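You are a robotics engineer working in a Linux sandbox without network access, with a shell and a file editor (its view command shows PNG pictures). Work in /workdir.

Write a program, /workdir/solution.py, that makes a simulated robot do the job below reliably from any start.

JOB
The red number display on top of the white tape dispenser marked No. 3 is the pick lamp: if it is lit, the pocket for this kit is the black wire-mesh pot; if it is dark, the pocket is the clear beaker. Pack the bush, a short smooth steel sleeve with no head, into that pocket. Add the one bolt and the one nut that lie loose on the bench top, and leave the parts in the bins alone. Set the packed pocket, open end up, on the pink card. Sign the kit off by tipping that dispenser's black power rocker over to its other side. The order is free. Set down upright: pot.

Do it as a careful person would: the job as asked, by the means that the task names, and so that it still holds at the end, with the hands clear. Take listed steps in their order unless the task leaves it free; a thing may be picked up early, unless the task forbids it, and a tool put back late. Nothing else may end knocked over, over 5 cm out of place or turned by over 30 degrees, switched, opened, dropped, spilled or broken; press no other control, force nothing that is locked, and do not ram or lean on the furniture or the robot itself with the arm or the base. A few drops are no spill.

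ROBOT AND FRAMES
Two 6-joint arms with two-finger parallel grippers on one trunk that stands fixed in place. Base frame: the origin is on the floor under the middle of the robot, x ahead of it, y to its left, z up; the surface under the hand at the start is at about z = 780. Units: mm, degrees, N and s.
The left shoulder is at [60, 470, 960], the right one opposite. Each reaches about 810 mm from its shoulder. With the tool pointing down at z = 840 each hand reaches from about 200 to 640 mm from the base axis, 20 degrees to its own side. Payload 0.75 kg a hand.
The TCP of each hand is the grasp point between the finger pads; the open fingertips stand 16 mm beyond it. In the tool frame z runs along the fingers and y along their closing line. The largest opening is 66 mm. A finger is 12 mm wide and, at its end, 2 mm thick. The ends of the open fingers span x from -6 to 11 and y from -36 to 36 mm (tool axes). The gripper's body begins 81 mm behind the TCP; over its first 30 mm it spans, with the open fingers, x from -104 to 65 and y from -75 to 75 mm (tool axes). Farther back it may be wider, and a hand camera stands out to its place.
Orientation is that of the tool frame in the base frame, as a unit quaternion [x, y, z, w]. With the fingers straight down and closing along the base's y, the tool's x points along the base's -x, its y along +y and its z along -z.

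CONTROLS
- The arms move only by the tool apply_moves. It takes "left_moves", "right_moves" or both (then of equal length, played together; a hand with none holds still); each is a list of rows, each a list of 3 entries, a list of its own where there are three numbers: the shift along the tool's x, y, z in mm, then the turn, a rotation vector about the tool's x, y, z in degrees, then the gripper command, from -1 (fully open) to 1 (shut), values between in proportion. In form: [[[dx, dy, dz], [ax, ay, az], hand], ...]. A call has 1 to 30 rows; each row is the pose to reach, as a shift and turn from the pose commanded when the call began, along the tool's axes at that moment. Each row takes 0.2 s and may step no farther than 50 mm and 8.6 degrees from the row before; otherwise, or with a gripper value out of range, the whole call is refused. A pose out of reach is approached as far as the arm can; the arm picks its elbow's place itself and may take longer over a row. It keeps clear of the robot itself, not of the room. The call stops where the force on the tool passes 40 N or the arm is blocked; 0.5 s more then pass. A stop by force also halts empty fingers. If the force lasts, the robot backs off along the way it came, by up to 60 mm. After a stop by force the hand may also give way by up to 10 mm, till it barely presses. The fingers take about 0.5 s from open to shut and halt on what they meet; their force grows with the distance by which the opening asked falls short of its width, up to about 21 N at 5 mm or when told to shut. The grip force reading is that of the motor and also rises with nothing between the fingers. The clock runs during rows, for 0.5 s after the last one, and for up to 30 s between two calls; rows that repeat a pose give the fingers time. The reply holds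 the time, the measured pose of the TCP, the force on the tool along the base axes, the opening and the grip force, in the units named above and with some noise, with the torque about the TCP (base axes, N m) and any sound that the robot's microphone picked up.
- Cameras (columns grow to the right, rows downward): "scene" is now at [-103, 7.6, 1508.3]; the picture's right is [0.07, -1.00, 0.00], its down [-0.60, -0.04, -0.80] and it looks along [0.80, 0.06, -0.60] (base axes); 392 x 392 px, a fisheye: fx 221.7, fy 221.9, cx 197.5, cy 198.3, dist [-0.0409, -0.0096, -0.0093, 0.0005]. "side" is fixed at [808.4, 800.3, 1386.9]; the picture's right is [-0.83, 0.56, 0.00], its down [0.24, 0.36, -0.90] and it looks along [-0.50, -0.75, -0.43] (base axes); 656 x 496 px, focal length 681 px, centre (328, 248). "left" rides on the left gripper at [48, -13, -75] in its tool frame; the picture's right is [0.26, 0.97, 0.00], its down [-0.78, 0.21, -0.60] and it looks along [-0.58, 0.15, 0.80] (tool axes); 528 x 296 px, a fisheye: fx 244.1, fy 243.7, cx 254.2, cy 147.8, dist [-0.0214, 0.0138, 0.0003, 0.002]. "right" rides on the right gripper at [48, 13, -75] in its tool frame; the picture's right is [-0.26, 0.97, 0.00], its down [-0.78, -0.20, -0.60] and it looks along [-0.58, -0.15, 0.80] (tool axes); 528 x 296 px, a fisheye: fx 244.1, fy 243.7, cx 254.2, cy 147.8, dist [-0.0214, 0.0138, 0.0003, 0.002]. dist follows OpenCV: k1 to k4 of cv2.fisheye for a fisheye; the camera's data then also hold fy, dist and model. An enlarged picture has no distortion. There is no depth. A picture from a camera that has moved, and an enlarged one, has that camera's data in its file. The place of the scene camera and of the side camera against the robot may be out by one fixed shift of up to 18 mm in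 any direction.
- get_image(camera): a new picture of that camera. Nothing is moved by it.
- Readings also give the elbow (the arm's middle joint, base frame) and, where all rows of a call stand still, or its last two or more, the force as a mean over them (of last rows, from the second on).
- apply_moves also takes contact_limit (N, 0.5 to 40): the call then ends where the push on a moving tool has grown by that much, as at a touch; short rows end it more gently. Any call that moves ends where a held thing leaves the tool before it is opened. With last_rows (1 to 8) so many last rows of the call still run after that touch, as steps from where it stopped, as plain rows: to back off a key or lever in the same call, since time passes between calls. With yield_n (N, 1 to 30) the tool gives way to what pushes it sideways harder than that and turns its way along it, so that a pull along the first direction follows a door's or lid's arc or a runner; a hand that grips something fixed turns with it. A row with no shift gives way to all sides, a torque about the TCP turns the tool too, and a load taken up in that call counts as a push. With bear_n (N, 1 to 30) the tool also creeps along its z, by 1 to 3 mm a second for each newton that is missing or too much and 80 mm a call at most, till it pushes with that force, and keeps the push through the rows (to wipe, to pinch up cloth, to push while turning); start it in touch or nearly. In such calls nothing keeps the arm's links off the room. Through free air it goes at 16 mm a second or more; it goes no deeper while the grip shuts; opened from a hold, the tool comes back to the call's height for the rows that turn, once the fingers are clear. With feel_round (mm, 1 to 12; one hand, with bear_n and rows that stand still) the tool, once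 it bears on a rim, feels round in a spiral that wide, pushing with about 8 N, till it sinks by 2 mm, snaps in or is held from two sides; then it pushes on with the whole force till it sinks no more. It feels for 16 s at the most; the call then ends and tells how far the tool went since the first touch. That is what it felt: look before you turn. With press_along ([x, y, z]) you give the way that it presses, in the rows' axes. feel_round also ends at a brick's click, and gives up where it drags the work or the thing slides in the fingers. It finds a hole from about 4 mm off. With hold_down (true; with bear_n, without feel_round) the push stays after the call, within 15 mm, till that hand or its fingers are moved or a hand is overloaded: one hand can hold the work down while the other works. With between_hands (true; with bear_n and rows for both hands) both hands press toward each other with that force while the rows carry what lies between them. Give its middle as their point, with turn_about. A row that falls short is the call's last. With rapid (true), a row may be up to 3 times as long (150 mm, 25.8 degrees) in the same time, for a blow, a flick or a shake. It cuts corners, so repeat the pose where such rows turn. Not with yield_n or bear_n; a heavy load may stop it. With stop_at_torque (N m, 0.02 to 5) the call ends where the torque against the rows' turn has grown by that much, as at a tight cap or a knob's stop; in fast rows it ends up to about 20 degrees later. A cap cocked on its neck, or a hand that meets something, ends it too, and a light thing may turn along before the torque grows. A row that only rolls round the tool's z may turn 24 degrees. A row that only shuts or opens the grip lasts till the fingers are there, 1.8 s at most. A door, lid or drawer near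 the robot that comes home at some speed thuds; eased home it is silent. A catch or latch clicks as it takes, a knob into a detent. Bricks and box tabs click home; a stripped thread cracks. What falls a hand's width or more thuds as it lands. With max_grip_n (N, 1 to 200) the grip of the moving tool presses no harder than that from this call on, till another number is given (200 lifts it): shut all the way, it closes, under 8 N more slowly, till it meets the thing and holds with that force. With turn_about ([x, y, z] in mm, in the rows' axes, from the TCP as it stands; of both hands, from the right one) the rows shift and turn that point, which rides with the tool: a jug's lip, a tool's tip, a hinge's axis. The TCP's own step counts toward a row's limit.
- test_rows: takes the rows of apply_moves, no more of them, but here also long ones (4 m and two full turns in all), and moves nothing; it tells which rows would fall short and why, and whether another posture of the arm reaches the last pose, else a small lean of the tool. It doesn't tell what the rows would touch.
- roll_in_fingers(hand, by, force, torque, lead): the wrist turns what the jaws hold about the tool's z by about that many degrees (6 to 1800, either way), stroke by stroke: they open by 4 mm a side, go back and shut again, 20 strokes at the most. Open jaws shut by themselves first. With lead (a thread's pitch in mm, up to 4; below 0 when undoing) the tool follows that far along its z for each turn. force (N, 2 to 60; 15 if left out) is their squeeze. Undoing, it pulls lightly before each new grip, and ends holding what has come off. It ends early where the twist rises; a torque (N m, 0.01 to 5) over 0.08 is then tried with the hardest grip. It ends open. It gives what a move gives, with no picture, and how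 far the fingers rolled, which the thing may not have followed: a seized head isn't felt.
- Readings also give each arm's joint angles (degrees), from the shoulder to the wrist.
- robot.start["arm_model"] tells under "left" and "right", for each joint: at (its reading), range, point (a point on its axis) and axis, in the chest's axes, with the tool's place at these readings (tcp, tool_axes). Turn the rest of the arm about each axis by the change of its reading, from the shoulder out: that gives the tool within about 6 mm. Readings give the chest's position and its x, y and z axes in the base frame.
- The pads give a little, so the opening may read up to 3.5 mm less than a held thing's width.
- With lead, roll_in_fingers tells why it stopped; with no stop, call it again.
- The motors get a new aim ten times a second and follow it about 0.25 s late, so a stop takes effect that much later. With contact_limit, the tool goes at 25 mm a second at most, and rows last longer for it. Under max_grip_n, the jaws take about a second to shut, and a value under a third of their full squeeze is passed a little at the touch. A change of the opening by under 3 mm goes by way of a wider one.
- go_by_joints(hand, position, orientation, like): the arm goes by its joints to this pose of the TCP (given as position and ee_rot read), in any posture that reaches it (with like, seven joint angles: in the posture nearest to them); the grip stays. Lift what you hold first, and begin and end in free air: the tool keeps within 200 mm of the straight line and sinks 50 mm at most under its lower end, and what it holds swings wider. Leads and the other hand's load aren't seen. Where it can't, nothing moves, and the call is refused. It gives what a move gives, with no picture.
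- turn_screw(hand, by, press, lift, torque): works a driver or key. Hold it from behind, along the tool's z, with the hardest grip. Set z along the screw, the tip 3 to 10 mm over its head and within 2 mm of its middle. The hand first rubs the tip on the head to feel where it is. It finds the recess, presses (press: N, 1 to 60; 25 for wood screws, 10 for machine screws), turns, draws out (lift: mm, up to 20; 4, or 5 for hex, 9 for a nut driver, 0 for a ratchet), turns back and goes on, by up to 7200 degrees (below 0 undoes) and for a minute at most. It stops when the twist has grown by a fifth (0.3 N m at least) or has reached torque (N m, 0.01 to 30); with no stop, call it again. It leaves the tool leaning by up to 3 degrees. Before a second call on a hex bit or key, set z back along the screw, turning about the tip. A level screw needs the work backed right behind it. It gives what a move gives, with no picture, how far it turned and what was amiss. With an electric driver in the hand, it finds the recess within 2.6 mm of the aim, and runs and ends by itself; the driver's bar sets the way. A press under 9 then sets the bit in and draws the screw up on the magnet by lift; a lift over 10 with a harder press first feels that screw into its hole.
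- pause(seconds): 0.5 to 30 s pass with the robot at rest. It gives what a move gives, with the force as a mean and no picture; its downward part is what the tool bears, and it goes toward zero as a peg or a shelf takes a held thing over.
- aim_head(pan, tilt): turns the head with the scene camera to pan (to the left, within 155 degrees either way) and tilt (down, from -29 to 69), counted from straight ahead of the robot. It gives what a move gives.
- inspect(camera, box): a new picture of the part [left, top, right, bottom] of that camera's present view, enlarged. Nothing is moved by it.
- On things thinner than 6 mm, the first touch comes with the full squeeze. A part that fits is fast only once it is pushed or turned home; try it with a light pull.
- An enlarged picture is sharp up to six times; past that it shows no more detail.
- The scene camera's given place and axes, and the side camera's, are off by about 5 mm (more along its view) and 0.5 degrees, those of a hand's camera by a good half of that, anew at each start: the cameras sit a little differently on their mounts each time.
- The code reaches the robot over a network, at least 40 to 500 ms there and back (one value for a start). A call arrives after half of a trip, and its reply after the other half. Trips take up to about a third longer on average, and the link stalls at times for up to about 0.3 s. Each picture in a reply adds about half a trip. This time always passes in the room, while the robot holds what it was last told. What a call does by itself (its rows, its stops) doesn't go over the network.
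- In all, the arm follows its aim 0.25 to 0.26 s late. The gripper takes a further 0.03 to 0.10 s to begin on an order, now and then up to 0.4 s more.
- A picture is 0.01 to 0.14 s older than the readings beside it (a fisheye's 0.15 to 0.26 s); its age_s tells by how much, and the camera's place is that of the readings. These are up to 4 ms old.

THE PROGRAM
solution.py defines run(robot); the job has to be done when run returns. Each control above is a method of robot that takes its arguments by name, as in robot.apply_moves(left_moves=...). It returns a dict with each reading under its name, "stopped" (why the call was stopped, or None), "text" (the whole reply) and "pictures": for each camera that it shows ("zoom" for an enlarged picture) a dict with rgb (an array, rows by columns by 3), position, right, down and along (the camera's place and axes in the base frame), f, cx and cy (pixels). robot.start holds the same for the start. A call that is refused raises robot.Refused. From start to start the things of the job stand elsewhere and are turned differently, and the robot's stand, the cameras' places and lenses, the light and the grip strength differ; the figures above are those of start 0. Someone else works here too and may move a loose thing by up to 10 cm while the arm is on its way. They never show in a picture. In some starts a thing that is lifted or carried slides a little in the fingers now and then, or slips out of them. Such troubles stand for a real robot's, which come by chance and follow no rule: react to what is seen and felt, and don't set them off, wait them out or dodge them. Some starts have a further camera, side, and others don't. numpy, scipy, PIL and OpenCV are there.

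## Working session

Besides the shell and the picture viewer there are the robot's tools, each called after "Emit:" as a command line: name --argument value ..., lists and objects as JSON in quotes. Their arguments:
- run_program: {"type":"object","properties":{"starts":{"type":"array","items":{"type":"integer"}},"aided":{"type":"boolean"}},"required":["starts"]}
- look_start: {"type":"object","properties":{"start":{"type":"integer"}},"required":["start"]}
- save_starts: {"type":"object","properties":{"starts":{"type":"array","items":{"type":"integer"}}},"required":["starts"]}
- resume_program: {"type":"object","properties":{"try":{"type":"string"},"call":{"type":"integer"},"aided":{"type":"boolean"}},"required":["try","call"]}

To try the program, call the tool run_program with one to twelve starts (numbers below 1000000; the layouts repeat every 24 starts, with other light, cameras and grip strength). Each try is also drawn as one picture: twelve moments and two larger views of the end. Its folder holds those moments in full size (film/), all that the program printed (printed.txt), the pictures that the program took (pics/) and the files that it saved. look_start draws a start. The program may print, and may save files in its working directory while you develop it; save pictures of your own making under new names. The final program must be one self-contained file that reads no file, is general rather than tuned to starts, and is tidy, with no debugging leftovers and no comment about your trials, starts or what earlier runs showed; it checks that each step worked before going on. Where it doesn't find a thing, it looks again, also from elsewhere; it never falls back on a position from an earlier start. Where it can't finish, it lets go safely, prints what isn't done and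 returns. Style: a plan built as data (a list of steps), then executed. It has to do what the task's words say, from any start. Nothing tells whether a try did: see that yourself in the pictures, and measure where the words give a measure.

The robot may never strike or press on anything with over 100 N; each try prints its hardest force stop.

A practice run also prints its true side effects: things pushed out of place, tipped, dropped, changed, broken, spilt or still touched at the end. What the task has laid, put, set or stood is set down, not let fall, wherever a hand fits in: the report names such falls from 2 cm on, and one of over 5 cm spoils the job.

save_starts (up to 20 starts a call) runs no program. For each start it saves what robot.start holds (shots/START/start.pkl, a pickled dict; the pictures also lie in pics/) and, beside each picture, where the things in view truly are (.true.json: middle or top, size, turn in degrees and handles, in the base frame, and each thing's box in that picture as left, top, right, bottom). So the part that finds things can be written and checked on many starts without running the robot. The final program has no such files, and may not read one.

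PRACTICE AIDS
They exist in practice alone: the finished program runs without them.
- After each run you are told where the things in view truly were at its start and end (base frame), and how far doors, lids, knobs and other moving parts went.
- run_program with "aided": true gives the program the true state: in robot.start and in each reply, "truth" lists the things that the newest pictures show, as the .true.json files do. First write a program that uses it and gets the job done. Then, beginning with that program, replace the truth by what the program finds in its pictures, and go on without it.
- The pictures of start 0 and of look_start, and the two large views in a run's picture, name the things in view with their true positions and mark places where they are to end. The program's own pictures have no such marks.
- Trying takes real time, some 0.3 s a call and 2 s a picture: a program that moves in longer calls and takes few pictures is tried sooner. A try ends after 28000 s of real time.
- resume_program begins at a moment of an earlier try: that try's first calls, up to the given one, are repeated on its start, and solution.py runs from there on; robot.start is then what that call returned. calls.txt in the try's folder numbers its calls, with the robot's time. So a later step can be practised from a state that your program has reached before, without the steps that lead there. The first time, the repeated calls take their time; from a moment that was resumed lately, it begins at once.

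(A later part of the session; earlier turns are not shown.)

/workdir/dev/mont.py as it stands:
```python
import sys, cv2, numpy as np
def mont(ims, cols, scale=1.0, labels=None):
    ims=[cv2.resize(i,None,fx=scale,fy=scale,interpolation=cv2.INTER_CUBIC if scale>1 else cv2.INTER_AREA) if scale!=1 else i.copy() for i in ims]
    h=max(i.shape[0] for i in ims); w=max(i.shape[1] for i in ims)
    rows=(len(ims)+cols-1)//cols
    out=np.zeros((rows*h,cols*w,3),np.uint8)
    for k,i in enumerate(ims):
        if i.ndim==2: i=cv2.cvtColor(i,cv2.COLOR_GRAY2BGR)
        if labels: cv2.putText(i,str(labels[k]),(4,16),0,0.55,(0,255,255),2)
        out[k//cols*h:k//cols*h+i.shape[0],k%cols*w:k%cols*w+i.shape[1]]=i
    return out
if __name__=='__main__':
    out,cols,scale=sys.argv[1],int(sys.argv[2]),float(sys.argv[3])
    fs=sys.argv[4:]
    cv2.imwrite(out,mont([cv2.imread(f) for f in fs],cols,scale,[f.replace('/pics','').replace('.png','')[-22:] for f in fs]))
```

```bash
cd /workdir; ls runs/003_start0 runs/003_start0/pics runs/003_start0/film; cat runs/003_start0/calls.txt; grep -v -E "^(left_|chest|head)" runs/003_start0/printed.txt | cut -c1-700 | head -150
```

```text
runs/003_start0:
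calls.txt
film
film.png
log.pkl
pics
printed.txt
solution.py

runs/003_start0/film:
00_0s.png
01_0s.png
02_6s.png
03_6s.png
04_6s.png
05_6s.png
06_12s.png
07_12s.png
08_18s.png
09_18s.png
10_19s.png
11_19s.png

runs/003_start0/pics:
000_left.json
000_left.png
000_right.json
000_right.png
000_scene.json
000_scene.png
000_side.json
000_side.png
005_scene.json
005_scene.png
006_zoom.json
006_zoom.png
007_zoom.json
007_zoom.png
008_zoom.json
008_zoom.png
009_zoom.json
009_zoom.png
010_zoom.json
010_zoom.png
014_zoom.json
014_zoom.png
1 1.6 s aim_head
2 2.7 s go_by_joints
3 5.5 s go_by_joints
4 5.9 s get_image
5 6.4 s inspect
6 6.8 s inspect
7 7.3 s inspect
8 7.9 s inspect
9 8.5 s inspect
10 11.3 s go_by_joints
11 13.0 s apply_moves
12 13.4 s inspect
13 15.4 s apply_moves
14 17.4 s apply_moves
15 17.8 s test_rows
16 19.2 s pause
== start 0.0 ['scene', 'right', 'left', 'side'] None
['Refused', 'start']
== head 1.2 [] None
time_s: 1.6
right_position: [302.1, -185.8, 1165.2]
right_ee_rot: [0.001, 1.0, -0.003, -0.002]
right_ft_force: [3.1, 3.1, 4.2]
right_moment: [-0.12, 0.2, -0.01]
right_opening: 66.2
right_gripper_force: 0.0
right_joint angles: [49.7, 7.4, 0.0, 59.9, -0.1, 113.1, 49.7]
right_elbow: [122.7, -397.0, 1247.4]
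== gl 1.9 [] None
time_s: 2.7
right_position: [302.1, -185.8, 1165.1]
right_ee_rot: [0.001, 1.0, -0.003, -0.002]
right_ft_force: [2.0, 2.1, 2.9]
right_moment: [-0.08, 0.2, 0.0]
right_opening: 66.2
right_gripper_force: 0.0
right_joint angles: [49.7, 7.4, 0.0, 59.9, -0.1, 113.1, 49.7]
right_elbow: [122.7, -397.0, 1247.4]
== gr 4.0 [] None
time_s: 5.5
right_position: [254.0, -621.5, 1159.4]
right_ee_rot: [0.001, 1.0, 0.007, -0.009]
right_ft_force: [9.1, -5.7, 10.1]
right_moment: [0.31, 0.29, 0.0]
right_opening: 66.2
right_gripper_force: 0.0
right_joint angles: [-38.0, -17.6, 0.0, 89.1, 0.0, 109.8, -37.9]
right_elbow: [30.7, -450.9, 1262.9]
== img 5.2 ['scene'] None
taken
== zoom 6.1 ['zoom'] None
1.37 times; it has an f, cx and cy of its own
{'position': array([-1.1630e+02,  2.0000e-01,  1.4855e+03]), 'right': array([ 0.0015, -1.    ,  0.    ]), 'down': array([-0.767 , -0.0012, -0.6416]), 'along': array([ 0.6416,  0.001 , -0.767 ]), 'f': 303.1, 'cx': 157.4, 'cy': 222.5, 'age_s': 0.173, 'rgb': (392, 392, 3)}
== zoom 7.2 ['zoom'] None
2.81 times; it has an f, cx and cy of its own
{'position': array([-1.1630e+02,  2.0000e-01,  1.4855e+03]), 'right': array([ 0.0015, -1.    ,  0.    ]), 'down': array([-0.767 , -0.0012, -0.6416]), 'along': array([ 0.6416,  0.001 , -0.767 ]), 'f': 622.4, 'cx': 203.8, 'cy': 206.3, 'age_s': 0.199, 'rgb': (392, 392, 3)}
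== zoom 8.2 ['zoom'] None
5.70 times; it has an f, cx and cy of its own
{'position': array([-1.1630e+02,  2.0000e-01,  1.4855e+03]), 'right': array([ 0.0015, -1.    ,  0.    ]), 'down': array([-0.767 , -0.0012, -0.6416]), 'along': array([ 0.6416,  0.001 , -0.767 ]), 'f': 1264.7, 'cx': -14.2, 'cy': 109.7, 'age_s': 0.189, 'rgb': (392, 392, 3)}
== zoom 9.0 ['zoom'] None
2.52 times; it has an f, cx and cy of its own
{'position': array([-1.1630e+02,  2.0000e-01,  1.4855e+03]), 'right': array([ 0.0015, -1.    ,  0.    ]), 'down': array([-0.767 , -0.0012, -0.6416]), 'along': array([ 0.6416,  0.001 , -0.767 ]), 'f': 559.4, 'cx': -6.4, 'cy': 152.5, 'age_s': 0.198, 'rgb': (392, 392, 3)}
== zoom 10.0 ['zoom'] None
4.88 times; it has an f, cx and cy of its own
{'position': array([-1.1630e+02,  2.0000e-01,  1.4855e+03]), 'right': array([ 0.0015, -1.    ,  0.    ]), 'down': array([-0.767 , -0.0012, -0.6416]), 'along': array([ 0.6416,  0.001 , -0.767 ]), 'f': 1081.8, 'cx': 552.5, 'cy': 503.5, 'age_s': 0.177, 'rgb': (392, 392, 3)}
== gr 11.9 [] None
time_s: 11.3
right_position: [330.4, -201.8, 999.3]
right_ee_rot: [0.001, 1.0, -0.004, -0.001]
right_ft_force: [1.4, 0.2, 5.2]
right_moment: [-0.27, 0.25, 0.01]
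right_opening: 66.2
right_gripper_force: 0.1
right_joint angles: [44.8, 5.3, 0.0, 95.1, -0.1, 80.0, 44.9]
right_elbow: [123.1, -407.1, 1251.9]
== mv 13.5 [] None
time_s: 13.0
right_position: [330.2, -201.1, 899.9]
right_ee_rot: [0.001, 1.0, -0.004, -0.001]
right_ft_force: [1.6, 0.9, 5.4]
right_moment: [-0.24, 0.2, 0.07]
right_opening: 66.2
right_gripper_force: 0.0
right_joint angles: [45.0, 11.6, 0.0, 106.7, -0.2, 62.1, 45.0]
right_elbow: [145.2, -386.1, 1242.1]
right joints allow a turn about the tool's z of: [130.0, -220.0]
== zoom 14.8 ['zoom'] None
1.96 times; it has an f, cx and cy of its own
{'position': array([ 282.5, -188.5,  974.2]), 'right': array([ 0.2569,  0.9664, -0.0064]), 'down': array([ 0.7776, -0.2027,  0.5952]), 'along': array([ 0.5739, -0.1578, -0.8035]), 'f': 478.7, 'cx': 234.4, 'cy': 258.0, 'age_s': 0.233, 'rgb': (528, 528, 3)}
== mv 15.9 [] None
time_s: 15.4
right_position: [329.4, -200.5, 898.8]
right_ee_rot: [0.001, 1.0, -0.002, -0.004]
right_ft_force: [0.2, 1.2, 5.8]
right_mean force: [0.64, 1.07, 5.4]
right_moment: [-0.29, 0.23, 0.0]
right_opening: 33.2
right_gripper_force: 0.1
right_joint angles: [45.0, 11.7, 0.0, 106.9, 0.1, 61.9, 44.9]
right_elbow: [145.2, -386.1, 1242.1]
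right joints allow a turn about the tool's z of: [130.0, -220.0]
== mv 17.3 [] None
time_s: 17.4
right_position: [329.6, -200.9, 897.9]
right_ee_rot: [0.001, 1.0, -0.005, -0.003]
right_ft_force: [-0.1, -1.6, 4.6]
right_mean force: [-0.39, -1.47, 4.48]
right_moment: [-0.13, 0.29, -0.01]
right_opening: 0.0
right_gripper_force: 16.7
right_joint angles: [45.0, 11.8, 0.0, 106.9, -0.2, 61.9, 45.1]
right_elbow: [143.1, -385.8, 1241.4]
right joints allow a turn about the tool's z of: [130.0, -220.0]
{'stopped': None, 'text': 'right hand would fall short: row 1 (row 1: the arm is stretched; short by 246.0 mm and 0.0 degrees; no clear posture reaches the last pose from here)', 'right hand would fall short': 'row 1 (row 1: the arm is stretched; short by 246.0 mm and 0.0 degrees; no clear posture reaches the last pose from here)', 'truth': [{'name': 'steel spacer', 'centre': [409.0, -343.0, 785.0], 'size': [32.0, 10.0, 11.0], 'yaw': -24.0, 'tilt': 0, 'foot_top_z': [780.0, 791.0]}, {'name': 'pen pot', 'centre': [519.0, -233.0, 829.0], 'size': [80.0, 80.0, 98.0], 'yaw': -28.0, 'tilt': 0, 'foot_top_z': [780.0, 878.0]}, {'name': 'bolt', 'centre': [330.0, -247.0, 789.0], 'size': [58.0, 20.0, 17.
== pause 19.0 [] None
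time_s: 19.2
right_position: [329.5, -200.9, 897.6]
right_ee_rot: [0.001, 1.0, -0.005, -0.003]
right_ft_force: [-0.4, -1.3, 3.5]
right_mean force: [-0.65, -2.33, 3.94]
right_moment: [-0.1, 0.23, 0.01]
right_opening: 0.0
right_gripper_force: 16.6
right_joint angles: [45.0, 11.8, 0.0, 106.9, -0.2, 61.9, 45.1]
right_elbow: [146.0, -384.8, 1243.1]
```

```bash
cd /workdir; python3 dev/mont.py view/a.png 4 1 runs/003_start0/pics/0{05,06,07,08,09,10,14}*.png
```

```text
(no output)
```

View /workdir/view/a.png

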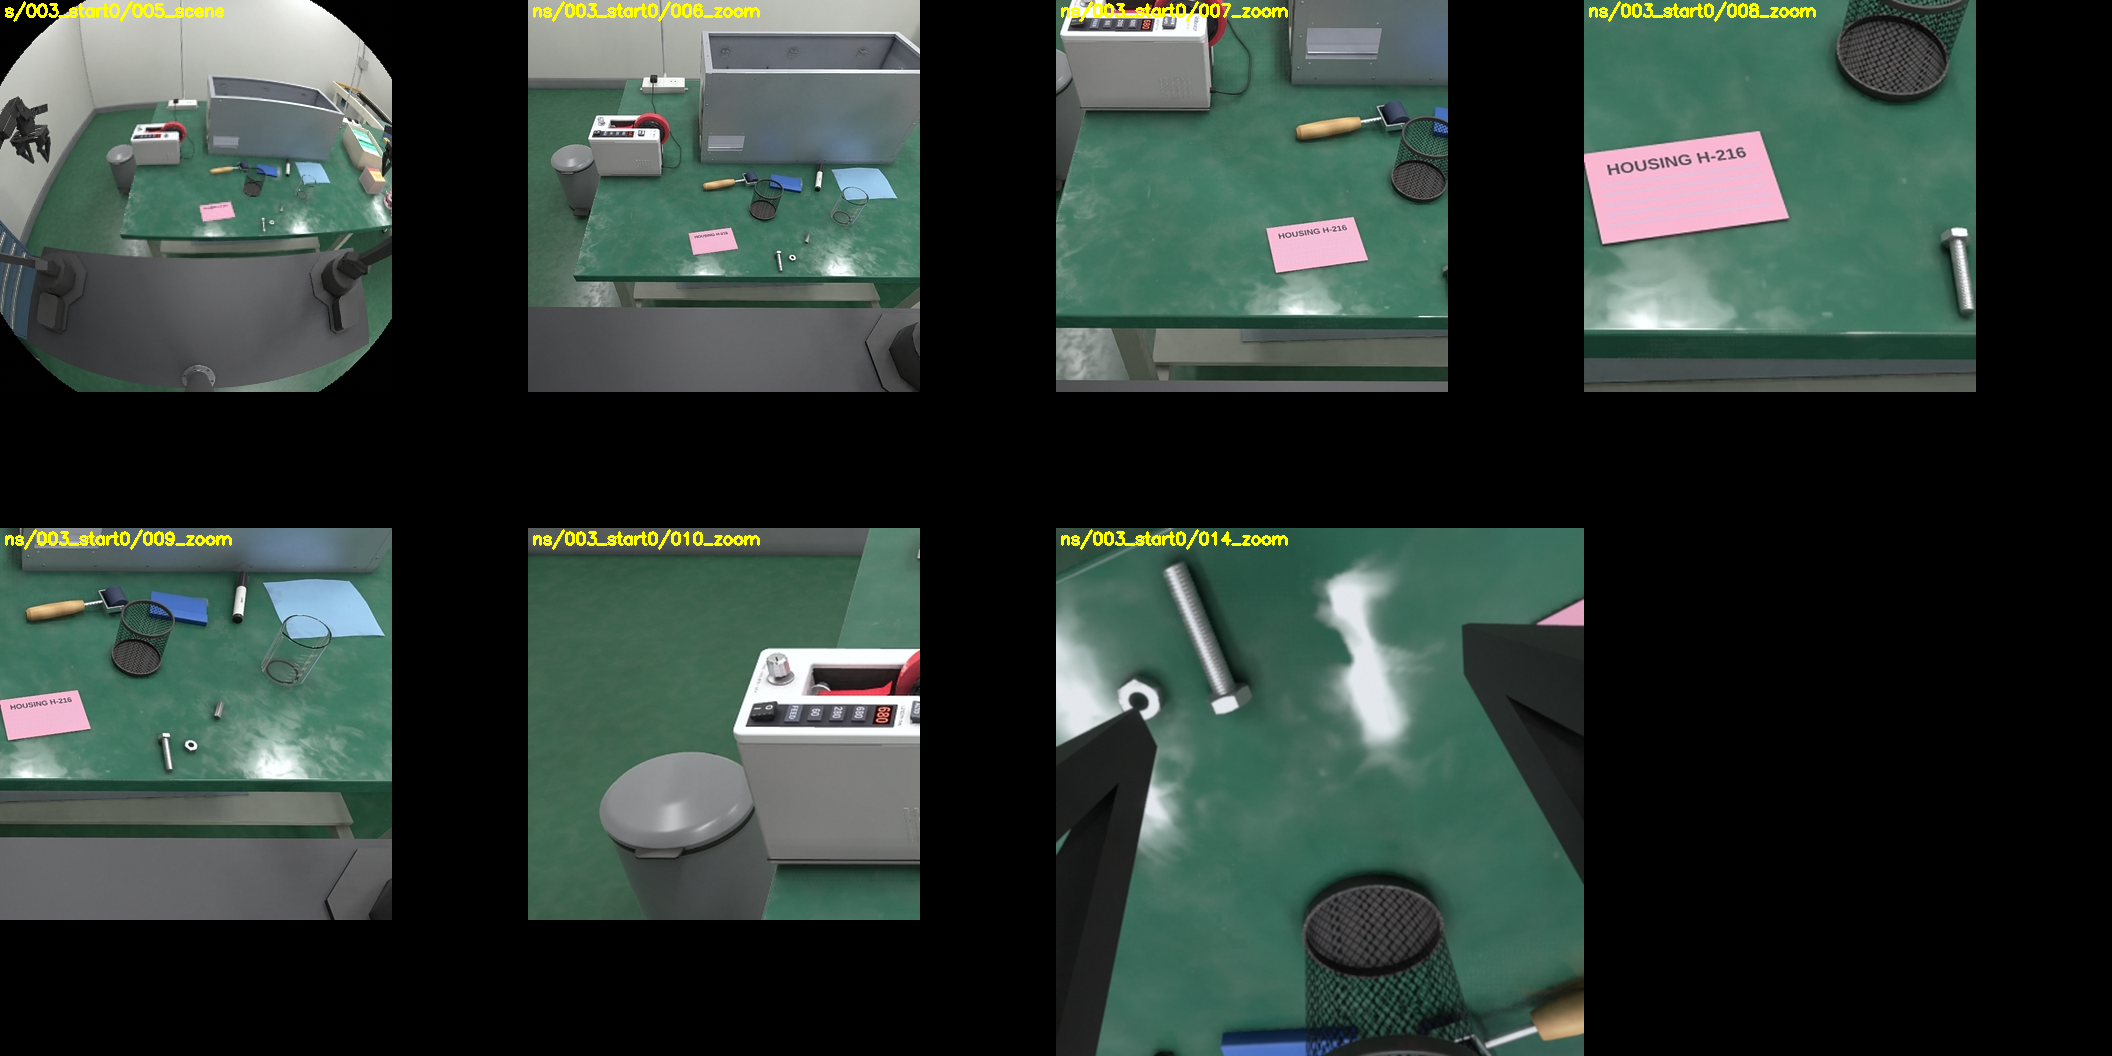

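View /workdir/runs/003_start0/film.png

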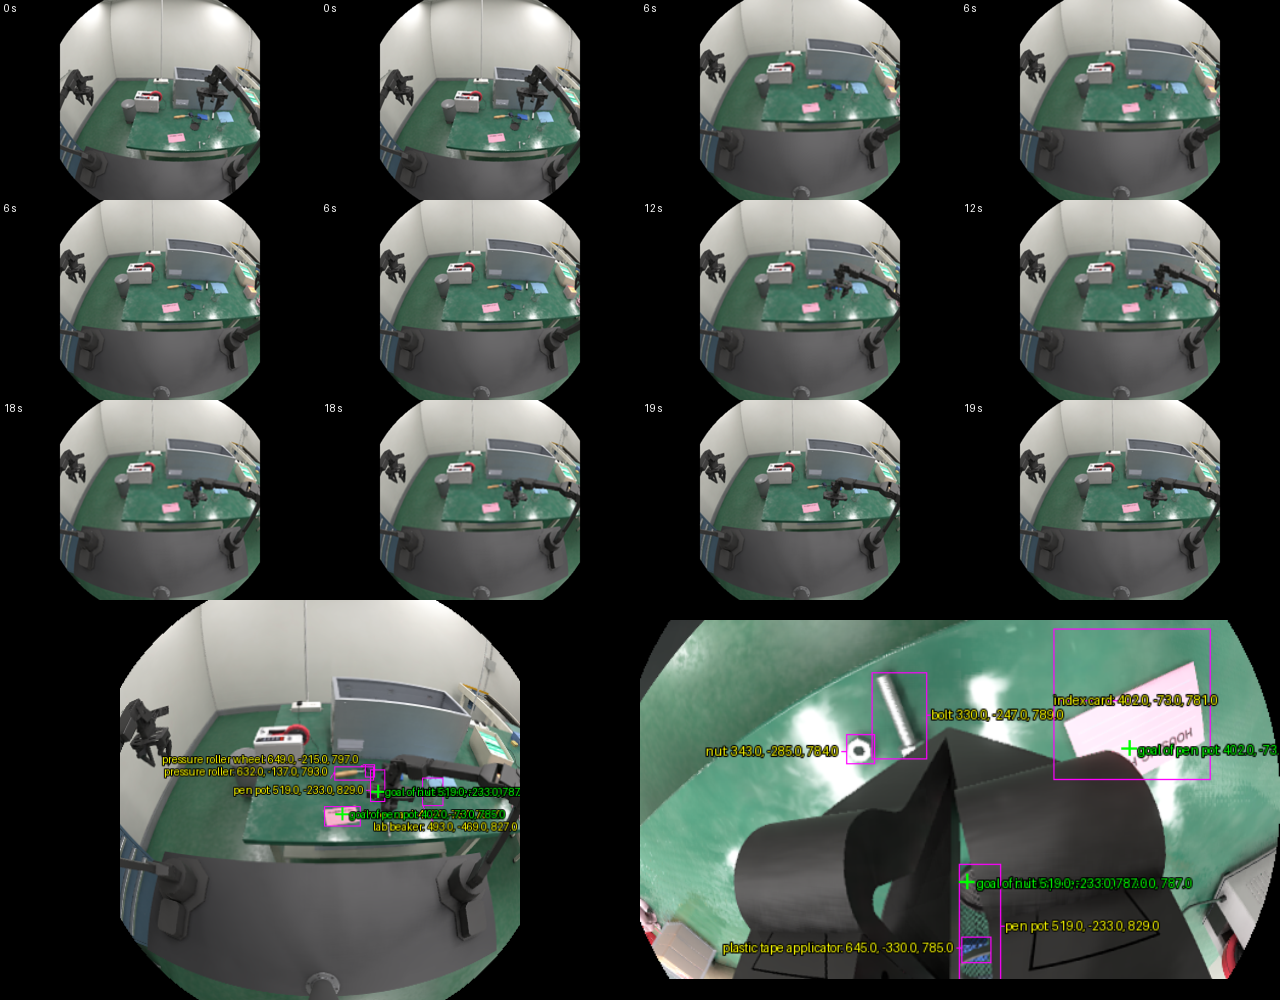

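```bash
cd /workdir; cat > dev/lib.py <<'E'
import numpy as np, cv2, pickle
from scipy.spatial.transform import Rotation as Rot
DOWN=np.diag([-1.,1,-1])
def project(pic,P):
    P=np.asarray(P,float); d=P-pic['position']
    x,y,z=d@pic['right'],d@pic['down'],d@pic['along']
    if pic.get('model')=='fisheye':
        r=np.hypot(x,y); t=np.arctan2(r,z); k=pic['dist']; t2=t*t
        td=t*(1+t2*(k[0]+t2*(k[1]+t2*(k[2]+t2*k[3]))))
        s=td/np.maximum(r,1e-9)
        return np.stack([pic['cx']+pic['f']*x*s,pic['cy']+pic['fy']*y*s],-1)
    return np.stack([pic['cx']+pic['f']*x/z,pic['cy']+pic['f']*y/z],-1)
def ray(pic,uv):
    uv=np.asarray(uv,float)
    x=(uv[...,0]-pic['cx'])/pic['f']; y=(uv[...,1]-pic['cy'])/pic.get('fy',pic['f'])
    if pic.get('model')=='fisheye':
        td=np.hypot(x,y); t=td.copy(); k=pic['dist']
        for _ in range(12):
            t2=t*t; t=td/(1+t2*(k[0]+t2*(k[1]+t2*(k[2]+t2*k[3]))))
        s=np.sin(t)/np.maximum(td,1e-9); x,y,z=x*s,y*s,np.cos(t)
    else: z=np.ones_like(x)
    d=x[...,None]*pic['right']+y[...,None]*pic['down']+z[...,None]*pic['along']
    return d/np.linalg.norm(d,axis=-1,keepdims=True)
def on_plane(pic,uv,z):
    d=ray(pic,uv); return pic['position']+d*((z-pic['position'][2])/d[...,2])[...,None]
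def orient(yaw=0,tilt=0,tdir=0):
    a=np.radians(tdir)
    return Rot.from_rotvec(np.radians(tilt)*np.array([np.sin(a),-np.cos(a),0])).as_matrix()@Rot.from_euler('z',yaw,degrees=True).as_matrix()@DOWN
def quat(R): return Rot.from_matrix(R).as_quat().tolist()
def zoom_box(pic,P,half):
    u,v=project(pic,P); return [int(u-half),int(v-half),int(u+half),int(v+half)]
E
cat dev/lib.py > solution.py; cat >> solution.py <<'E'
LOG=[]
def rec(tag,r):
    LOG.append((tag,r)); return r
def run(robot):
    rec('start',robot.start)
    robot.aim_head(pan=0,tilt=45)
    robot.go_by_joints(hand='left',position=[250,620,1165],orientation=[0,1,0,0])
    sc=rec('scene',robot.get_image(camera='scene'))['pictures']['scene']
    # gripper shape: fingers pointing sideways-down, seen square on from the head
    P=np.array([250,-60,1130.]); v=P-sc['position']; v/=np.linalg.norm(v)
    z=np.cross(v,[0,1,0]); z*=-np.sign(z[2]); z/=np.linalg.norm(z)
    z=np.array([0,0.9,-0.43]); z-=v*(z@v); z/=np.linalg.norm(z)
    for name,x in (('front',-v),('side',np.cross(v,z))):
        R=np.stack([x,np.cross(z,x),z],1)
        try:
            r=rec('go',robot.go_by_joints(hand='right',position=P.tolist(),orientation=quat(R)))
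        except robot.Refused as e:
            print(name,e); continue
        for g in (-1,0,0.6,1):
            robot.apply_moves(right_moves=[[[0,0,0],[0,0,0],g]]*2)
            rec(f'{name}{g}',robot.inspect(camera='scene',box=zoom_box(sc,P-45*z,40)))
            rec(f'h{name}{g}',robot.get_image(camera='right'))
    robot.apply_moves(right_moves=[[[0,0,0],[0,0,0],-1]]*2)
    rng=np.random.default_rng(0)
    for hand,sg in (('right',-1),('left',1)):
        robot.go_by_joints(hand=hand,position=[330,sg*250,1100],orientation=[0,1,0,0])
        for i in range(26):
            if sg<0: p=[rng.uniform(260,460),rng.uniform(-380,0),rng.uniform(920,1040)]
            else: p=[rng.uniform(260,440),rng.uniform(-80,150),rng.uniform(920,1040)]
            R=orient(rng.uniform(-50,50)-sg*30,rng.uniform(0,20),-sg*55)
            try: robot.go_by_joints(hand=hand,position=p,orientation=quat(R))
            except robot.Refused as e: print(hand,p,e); continue
            robot.pause(seconds=0.5)
            r=rec('pose_'+hand,robot.get_image(camera=hand)); r['cmd']=(p,R)
            r['state']=robot.pause(seconds=0.5)
        robot.go_by_joints(hand=hand,position=[330,sg*250,1100],orientation=[0,1,0,0])
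        robot.go_by_joints(hand=hand,position=[250,sg*620,1165],orientation=[0,1,0,0])
    pickle.dump(LOG,open('log.pkl','wb'))
E
```

```text
(no output)
```

Emit:
run_program --starts '[9,3,11]' --aided true

```text
start 9: the program ran to its end; ended at 220 s after 238 calls; force stops 0; side effects: none; picture: runs/004_start9/film.png
truly, at the start (base frame, mm): steel spacer middle [445.0, -339.0, 785.0], turned -54.0 degrees; pen pot middle [459.0, -156.0, 829.0], turned -67.0 degrees; bolt middle [340.0, -134.0, 789.0], turned -50.0 degrees; nut middle [356.0, -340.0, 784.0], turned -1.0 degrees; index card middle [452.0, 26.0, 781.0], turned 124.0 degrees; third dispenser power switch middle [698.0, 279.0, 939.0], turned to 7.0 degrees (shut -7.0, open 7.0)
truly, at the end (base frame, mm): steel spacer middle [445.0, -339.0, 785.0], turned -54.0 degrees; pen pot middle [459.0, -156.0, 829.0], turned -67.0 degrees; bolt middle [340.0, -134.0, 789.0], turned -50.0 degrees; nut middle [356.0, -340.0, 784.0], turned -1.0 degrees; index card middle [452.0, 26.0, 781.0], turned 124.0 degrees; third dispenser power switch middle [698.0, 279.0, 939.0], turned to 7.0 degrees (shut -7.0, open 7.0)
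truly, parts that move: third dispenser power switch turns from -7 (shut) to 7 (open) degrees: 7 at the start, 7 to 7 on the way, 7 at the end; pressure roller wheel turns from 0 (shut) to 360 (open) degrees: 1.3 at the start, 1.3 to 1.3 on the way, 1.3 at the end; third dispenser mode switch turns from -7 (shut) to 7 (open) degrees: -7 at the start, -7 to -7 on the way, -7 at the end; third dispenser reel hub turns from 0 (shut) to 360 (open) degrees: 0 at the start, 0 to 0 on the way, 0 at the end; third dispenser tab length key slides from 0 (shut) to 2 (open) mm: -0 at the start, -0 to -0 on the way, -0 at the end; third dispenser feed key slides from 0 (shut) to 2 (open) mm: -0 at the start, -0 to -0 on the way, -0 at the end; third dispenser roller knob turns from -70 (shut) to 70 (open) degrees: 70 at the start, 70 to 70 on the way, 70 at the end; third dispenser long length key slides from 0 (shut) to 2 (open) mm: -0 at the start, -0 to -0 on the way, -0 at the end
left [423.79261309921344, -70.09461562931304, 1018.7247536217802] it found no way there; nothing moved
left [362.8512080820394, -78.52595698720866, 1012.7179041470466] it found no way there; nothing moved

start 3: the program ran to its end; ended at 260 s after 238 calls; force stops 0; side effects: none; picture: runs/004_start3/film.png
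truly, at the start (base frame, mm): steel spacer middle [341.0, -287.0, 785.0], turned -40.0 degrees; pen pot middle [478.0, -71.0, 829.0], turned -95.0 degrees; bolt middle [384.0, -206.0, 789.0], turned 71.0 degrees; nut middle [454.0, -223.0, 784.0], turned 11.0 degrees; index card middle [413.0, 81.0, 781.0], turned -30.0 degrees; third dispenser power switch middle [648.0, 279.0, 939.0], turned to 7.0 degrees (shut -7.0, open 7.0); third dispenser mode switch middle [648.0, 142.0, 939.0], turned to -7.0 degrees (shut -7.0, open 7.0)
truly, at the end (base frame, mm): steel spacer middle [341.0, -287.0, 785.0], turned -40.0 degrees; pen pot middle [478.0, -71.0, 829.0], turned -95.0 degrees; bolt middle [384.0, -206.0, 789.0], turned 71.0 degrees; nut middle [454.0, -223.0, 784.0], turned 11.0 degrees; index card middle [413.0, 81.0, 781.0], turned -30.0 degrees; third dispenser power switch middle [648.0, 279.0, 939.0], turned to 7.0 degrees (shut -7.0, open 7.0); lab beaker middle [443.0, -435.0, 827.0], turned -90.0 degrees
truly, parts that move: third dispenser power switch turns from -7 (shut) to 7 (open) degrees: 7 at the start, 7 to 7 on the way, 7 at the end; third dispenser mode switch turns from -7 (shut) to 7 (open) degrees: -7 at the start, -7 to -7 on the way, -7 at the end; pressure roller wheel turns from 0 (shut) to 360 (open) degrees: 1.3 at the start, 1.3 to 1.3 on the way, 1.3 at the end; third dispenser reel hub turns from 0 (shut) to 360 (open) degrees: 0 at the start, 0 to 0 on the way, 0 at the end; third dispenser long length key slides from 0 (shut) to 2 (open) mm: -0 at the start, -0 to -0 on the way, -0 at the end; third dispenser short length key slides from 0 (shut) to 2 (open) mm: -0 at the start, -0 to -0 on the way, -0 at the end;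 third dispenser feed key slides from 0 (shut) to 2 (open) mm: -0 at the start, -0 to -0 on the way, -0 at the end; third dispenser tab length key slides from 0 (shut) to 2 (open) mm: -0 at the start, -0 to -0 on the way, -0 at the end
left [423.79261309921344, -70.09461562931304, 1018.7247536217802] it found no way there; nothing moved
left [362.8512080820394, -78.52595698720866, 1012.7179041470466] it found no way there; nothing moved

start 11: the program ran to its end; ended at 249 s after 238 calls; force stops 0; side effects: none; picture: runs/004_start11/film.png
truly, at the start (base frame, mm): steel spacer middle [353.0, -275.0, 785.0], turned -38.0 degrees; pen pot middle [450.0, -69.0, 829.0], turned -67.0 degrees; bolt middle [413.0, -224.0, 789.0], turned 99.0 degrees; nut middle [520.0, -206.0, 784.0], turned 133.0 degrees; index card middle [402.0, 104.0, 781.0], turned 130.0 degrees; third dispenser power switch middle [698.0, 229.0, 939.0], turned to 7.0 degrees (shut -7.0, open 7.0)
truly, at the end (base frame, mm): steel spacer middle [353.0, -275.0, 785.0], turned -38.0 degrees; pen pot middle [450.0, -69.0, 829.0], turned -67.0 degrees; bolt middle [413.0, -224.0, 789.0], turned 99.0 degrees; nut middle [520.0, -206.0, 784.0], turned 133.0 degrees; index card middle [402.0, 104.0, 781.0], turned 130.0 degrees; third dispenser power switch middle [698.0, 229.0, 939.0], turned to 7.0 degrees (shut -7.0, open 7.0)
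truly, parts that move: third dispenser power switch turns from -7 (shut) to 7 (open) degrees: 7 at the start, 7 to 7 on the way, 7 at the end; pressure roller wheel turns from 0 (shut) to 360 (open) degrees: 1.3 at the start, 1.3 to 1.3 on the way, 1.3 at the end; third dispenser mode switch turns from -7 (shut) to 7 (open) degrees: -7 at the start, -7 to -7 on the way, -7 at the end; third dispenser reel hub turns from 0 (shut) to 360 (open) degrees: 0 at the start, 0 to 0 on the way, 0 at the end; third dispenser long length key slides from 0 (shut) to 2 (open) mm: -0 at the start, -0 to -0 on the way, -0 at the end; third dispenser short length key slides from 0 (shut) to 2 (open) mm: -0 at the start, -0 to -0 on the way, -0 at the end; third dispenser tab length key slides from 0 (shut) to 2 (open) mm: -0 at the start, -0 to -0 on the way, -0 at the end; third dispenser feed key slides from 0 (shut) to 2 (open) mm: -0 at the start, -0 to -0 on the way, -0 at the end
left [423.79261309921344, -70.09461562931304, 1018.7247536217802] it found no way there; nothing moved
left [362.8512080820394, -78.52595698720866, 1012.7179041470466] it found no way there; nothing moved
```

```bash
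cd /workdir; cat > /tmp/a.py <<'E'
import sys; sys.path.insert(0,'dev')
from lib import *; from mont import mont
L=pickle.load(open('runs/004_start9/log.pkl','rb'))
ims=[];lb=[]
for t,r in L:
    if t.startswith(('front','side')): ims.append(r['pictures']['zoom']['rgb'][...,::-1]); lb.append(t)
ims=[(255*(i/255)**0.55).astype(np.uint8) for i in ims]
cv2.imwrite('view/a.png',mont(ims,4,1.25,lb))
ims=[];lb=[]
for t,r in L:
    if t.startswith(('hfront','hside')): ims.append(r['pictures']['right']['rgb'][...,::-1]); lb.append(t)
cv2.imwrite('view/b.png',mont(ims[:4],2,1.5,lb))
r=[r for t,r in L if t=='pose_right'][3]
print(r.keys()); print(r['text']); print(r['truth']); print(r['state']['truth']==r['truth'])
E
python3 /tmp/a.py
```

```text
dict_keys(['stopped', 'text', 'taken', 'truth', 'pictures', 'cmd', 'state'])
taken
[{'name': 'steel spacer', 'centre': [445.0, -339.0, 785.0], 'size': [32.0, 10.0, 11.0], 'yaw': -54.0, 'tilt': 0, 'foot_top_z': [780.0, 791.0]}, {'name': 'pen pot', 'centre': [459.0, -156.0, 829.0], 'size': [80.0, 80.0, 98.0], 'yaw': -67.0, 'tilt': 0, 'foot_top_z': [780.0, 878.0]}, {'name': 'bolt', 'centre': [340.0, -134.0, 789.0], 'size': [58.0, 20.0, 17.0], 'yaw': -50.0, 'tilt': 0, 'foot_top_z': [780.0, 797.0]}, {'name': 'nut', 'centre': [356.0, -340.0, 784.0], 'size': [19.0, 16.0, 8.0], 'yaw': -1.0, 'tilt': 0, 'foot_top_z': [780.0, 788.0]}, {'name': 'index card', 'centre': [452.0, 26.0, 781.0], 'size': [127.0, 76.0, 2.0], 'yaw': 124.0, 'tilt': 0, 'foot_top_z': [780.0, 782.0]}, {'name': 'third dispenser power switch', 'centre': [698.0, 279.0, 939.0], 'handles': [[698.0, 287.0, 940.0]], 'moves': 'turns', 'axis': [-1.0, 0.0, 0.0], 'pivot': [698.0, 279.0, 938.0], 'now': 7.0, 'shut_open': [-7.0, 7.0]}, {'name': 'pressure roller', 'centre': [632.0, -136.0, 793.0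], 'size': [172.0, 49.0, 26.0], 'yaw': -78.0, 'tilt': 0, 'foot_top_z': [780.0, 807.0]}, {'name': 'pressure roller wheel', 'centre': [649.0, -215.0, 797.0], 'moves': 'turns', 'axis': [0.98, 0.21, 0.0], 'pivot': [649.0, -215.0, 797.0], 'now': 1.3, 'shut_open': [0.0, 360.0]}, {'name': 'third dispenser mode switch', 'centre': [698.0, 142.0, 939.0], 'handles': [[698.0, 149.0, 942.0]], 'moves': 'turns', 'axis': [-1.0, 0.0, 0.0], 'pivot': [698.0, 142.0, 938.0], 'now': -7.0, 'shut_open': [-7.0, 7.0]}]
True
```

View /workdir/view/a.png

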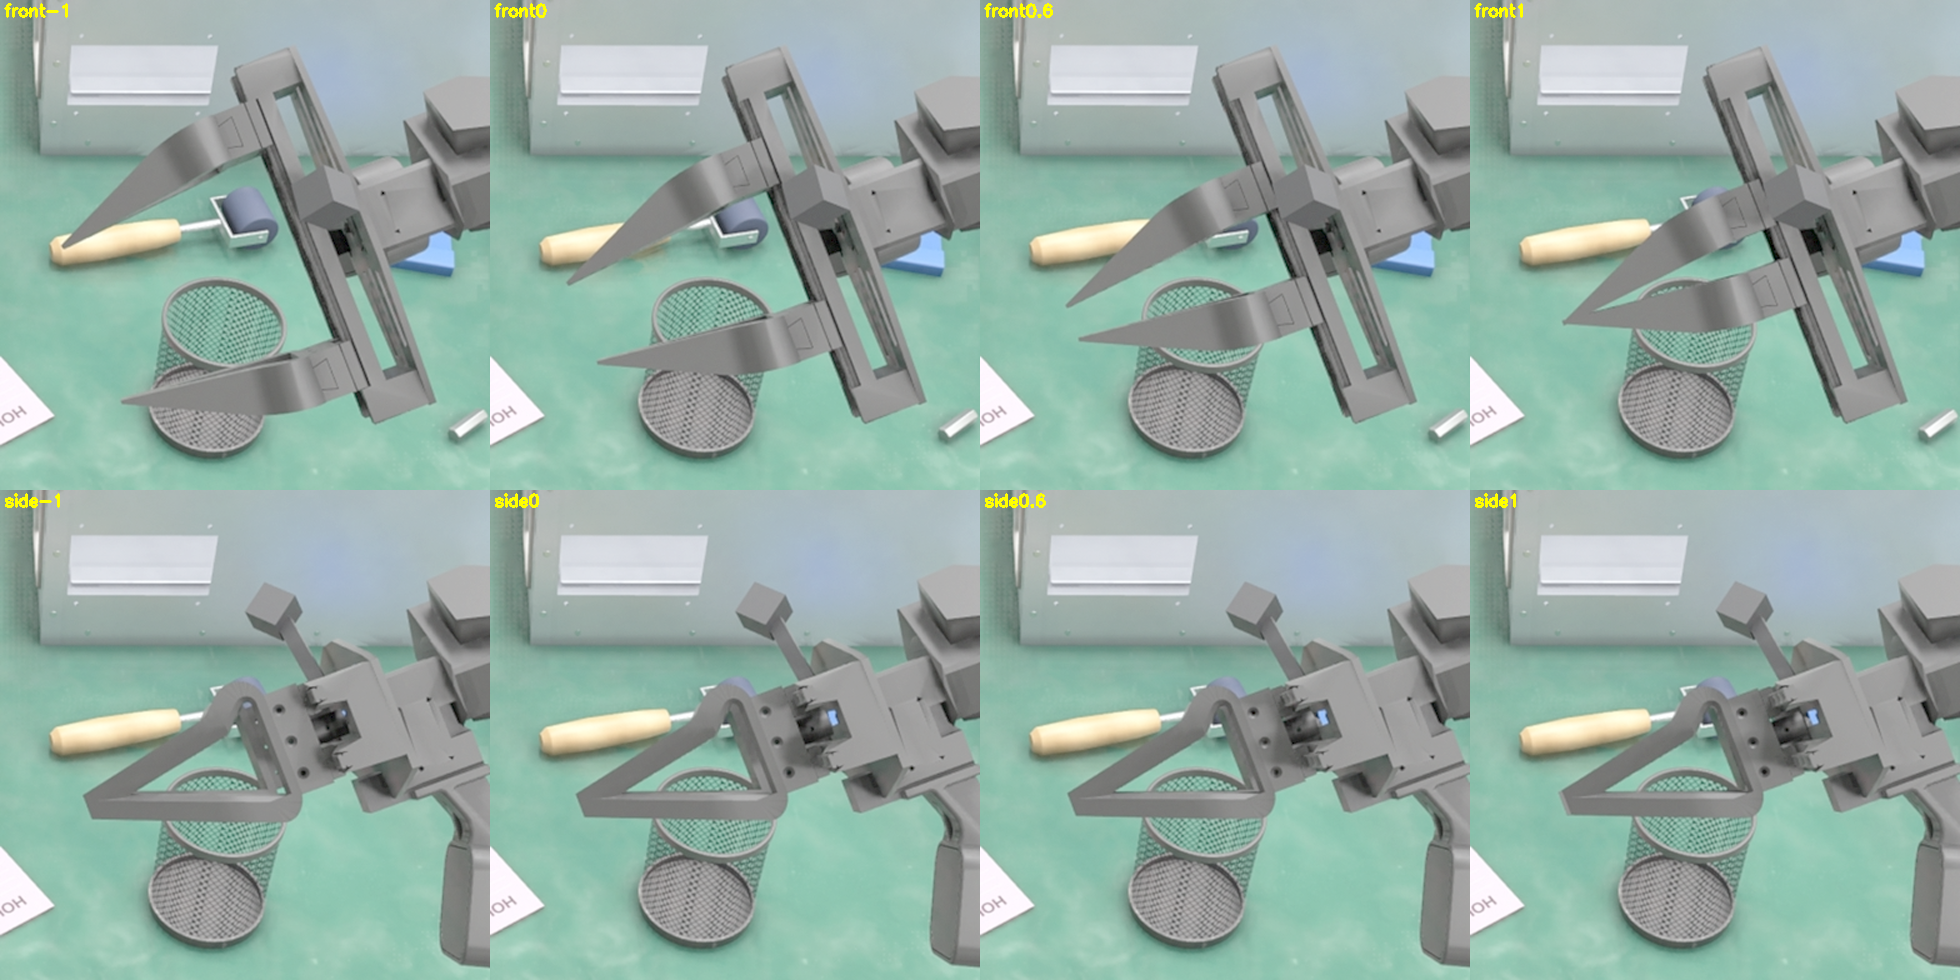

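View /workdir/view/b.png

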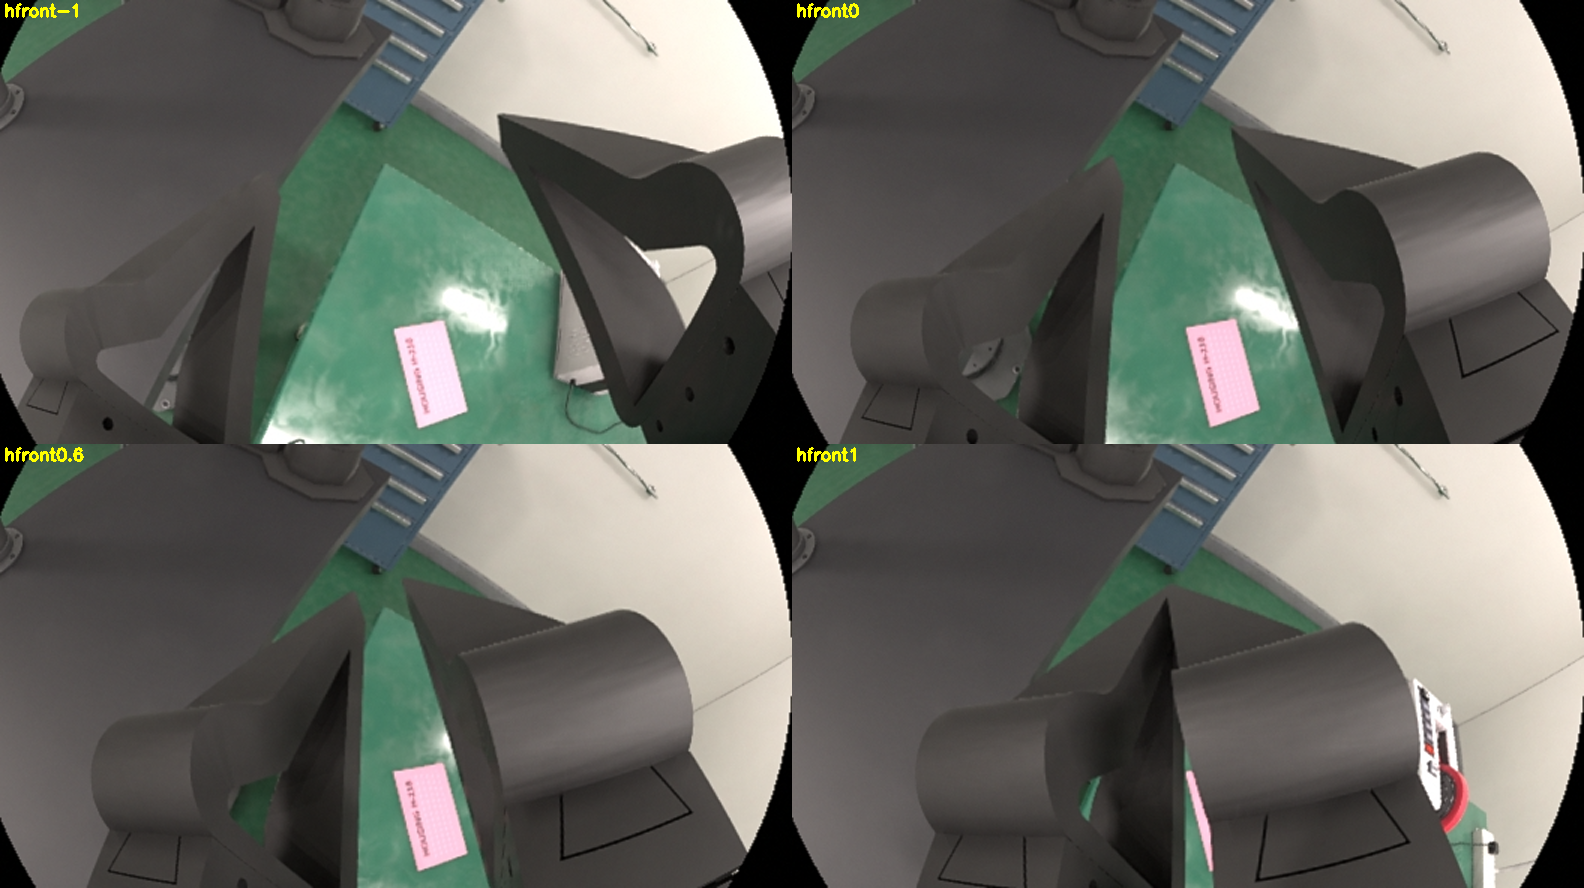

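```bash
cd /workdir; cat > /tmp/a.py <<'E'
import sys; sys.path.insert(0,'dev')
from lib import *; from mont import mont
L=pickle.load(open('runs/004_start9/log.pkl','rb'))
ims=[];lb=[]
for t,r in L:
    if t=='go': p=np.array(r['right_position']); R=Rot.from_quat(r['right_ee_rot']).as_matrix()
    if t in('front0.6','front1','side1'):
        pic=r['pictures']['zoom']
        S=4
        a,z=np.meshgrid(np.arange(-80,80,1/S),np.arange(-130,50,1/S))
        ax=R[:,1] if t.startswith('front') else R[:,0]
        P=p+a[...,None]*ax+z[...,None]*R[:,2]
        uv=project(pic,P).astype(np.float32)
        im=cv2.remap((255*(pic['rgb'][...,::-1]/255)**0.55).astype(np.uint8),uv[...,0],uv[...,1],cv2.INTER_CUBIC)
        for k in range(-80,80,10):
            cv2.line(im,((k+80)*S,0),((k+80)*S,2000),(0,0,255) if k==0 else (255,200,0),1); cv2.putText(im,str(k),((k+80)*S,710),0,0.4,(0,0,0))
        for k in range(-130,50,10):
            cv2.line(im,(0,(k+130)*S),(2000,(k+130)*S),(0,0,255) if k==0 else (255,200,0),1); cv2.putText(im,str(k),(0,(k+130)*S),0,0.4,(0,0,0))
        ims.append(im); lb.append(t)
cv2.imwrite('view/a.png',mont(ims,3,1,lb))
E
python3 /tmp/a.py
```

```text
(no output)
```

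View /workdir/view/a.png

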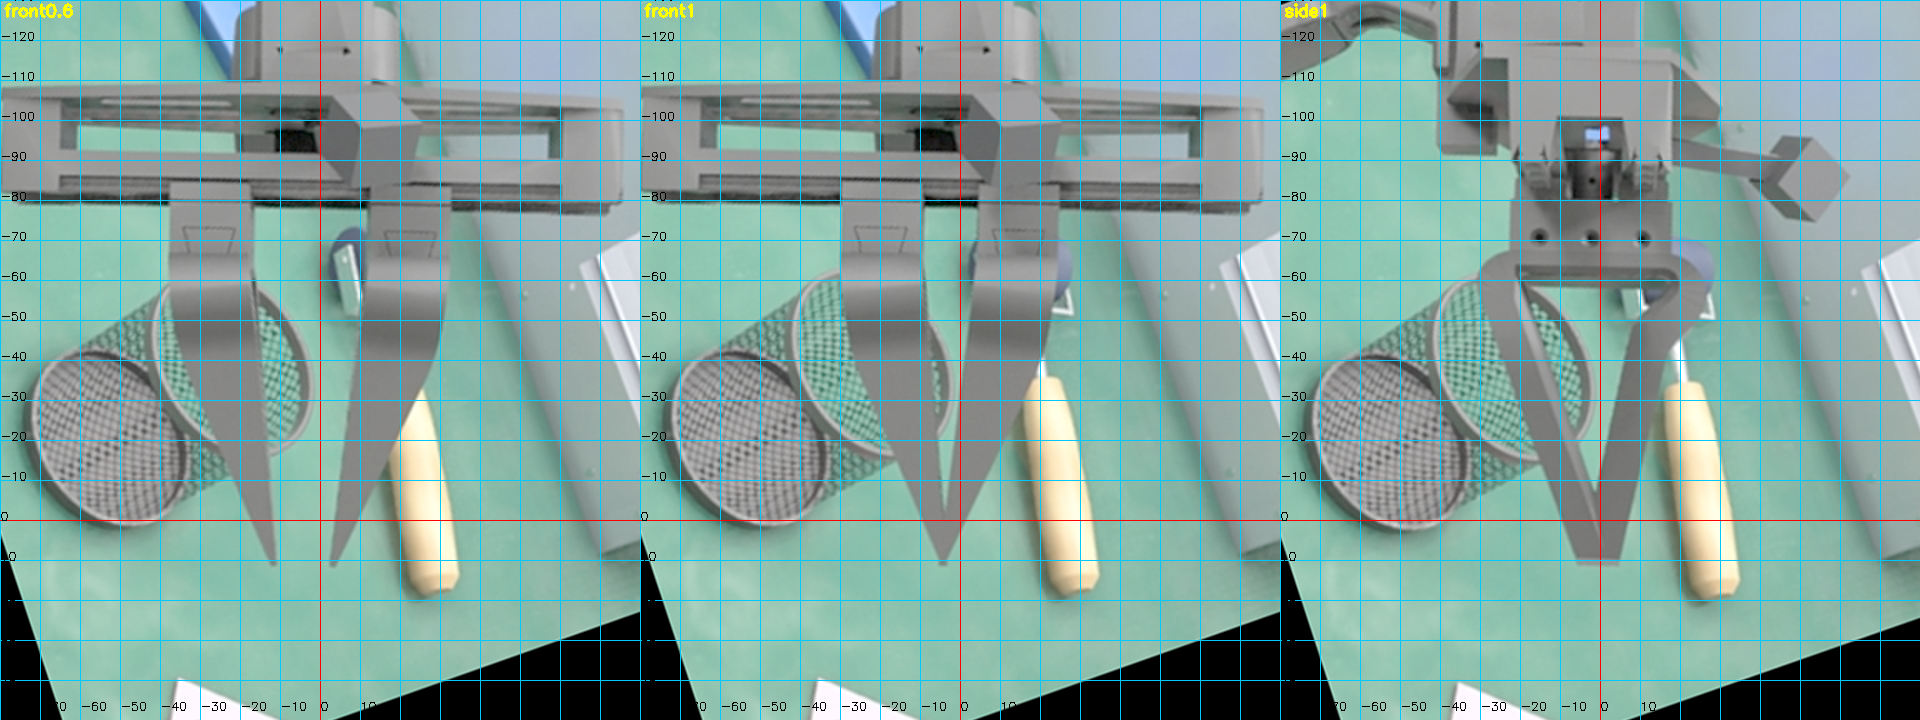

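```bash
cd /workdir; cat >> dev/lib.py <<'E'
def truth_of(r):
    return {t['name']:t for t in r['truth']}
def rect(t,z=None):
    a=np.radians(t['yaw']); u=np.array([np.cos(a),np.sin(a),0]); v=np.array([-np.sin(a),np.cos(a),0])
    c=np.array(t['centre'],float)
    if z is not None: c[2]=z
    return np.array([c+i*u*t['size'][0]/2+j*v*t['size'][1]/2 for i,j in((1,1),(1,-1),(-1,-1),(-1,1))])
def circ(c,r,z,n=48):
    a=np.linspace(0,2*np.pi,n,endpoint=False)
    return np.stack([c[0]+r*np.cos(a),c[1]+r*np.sin(a),0*a+z],1)
def draw(im,pic,P,col=(0,0,255),closed=True,s=1):
    P=np.asarray(P,float); Q=np.vstack([P,P[:1]]) if closed else P
    Q=np.vstack([np.linspace(a,b,6) for a,b in zip(Q[:-1],Q[1:])])
    uv=project(pic,Q)
    cv2.polylines(im,[np.round(((uv+0.5)*s-0.5)*16).astype(np.int32)],False,col,1,cv2.LINE_AA,4)
def draw_truth(im,pic,T,s=1):
    for n in('steel spacer','bolt','nut','index card'):
        if n in T: draw(im,pic,rect(T[n]),s=s)
    if 'pen pot' in T:
        for z in T['pen pot']['foot_top_z']: draw(im,pic,circ(T['pen pot']['centre'],40,z),s=s)
E
cat > /tmp/a.py <<'E'
import sys; sys.path.insert(0,'dev')
from lib import *; from mont import mont
L=pickle.load(open('runs/004_start3/log.pkl','rb'))
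ims=[];lb=[]
for t,r in L:
    if t.startswith('pose'):
        pic=r['pictures'][t[5:]]; im=pic['rgb'][...,::-1].copy(); draw_truth(im,pic,truth_of(r)); ims.append(im); lb.append(t)
cv2.imwrite('view/a.png',mont(ims[:9]+ims[26:35],3,1,lb[:9]+lb[26:35]))
E
python3 /tmp/a.py
```

```text
(no output)
```

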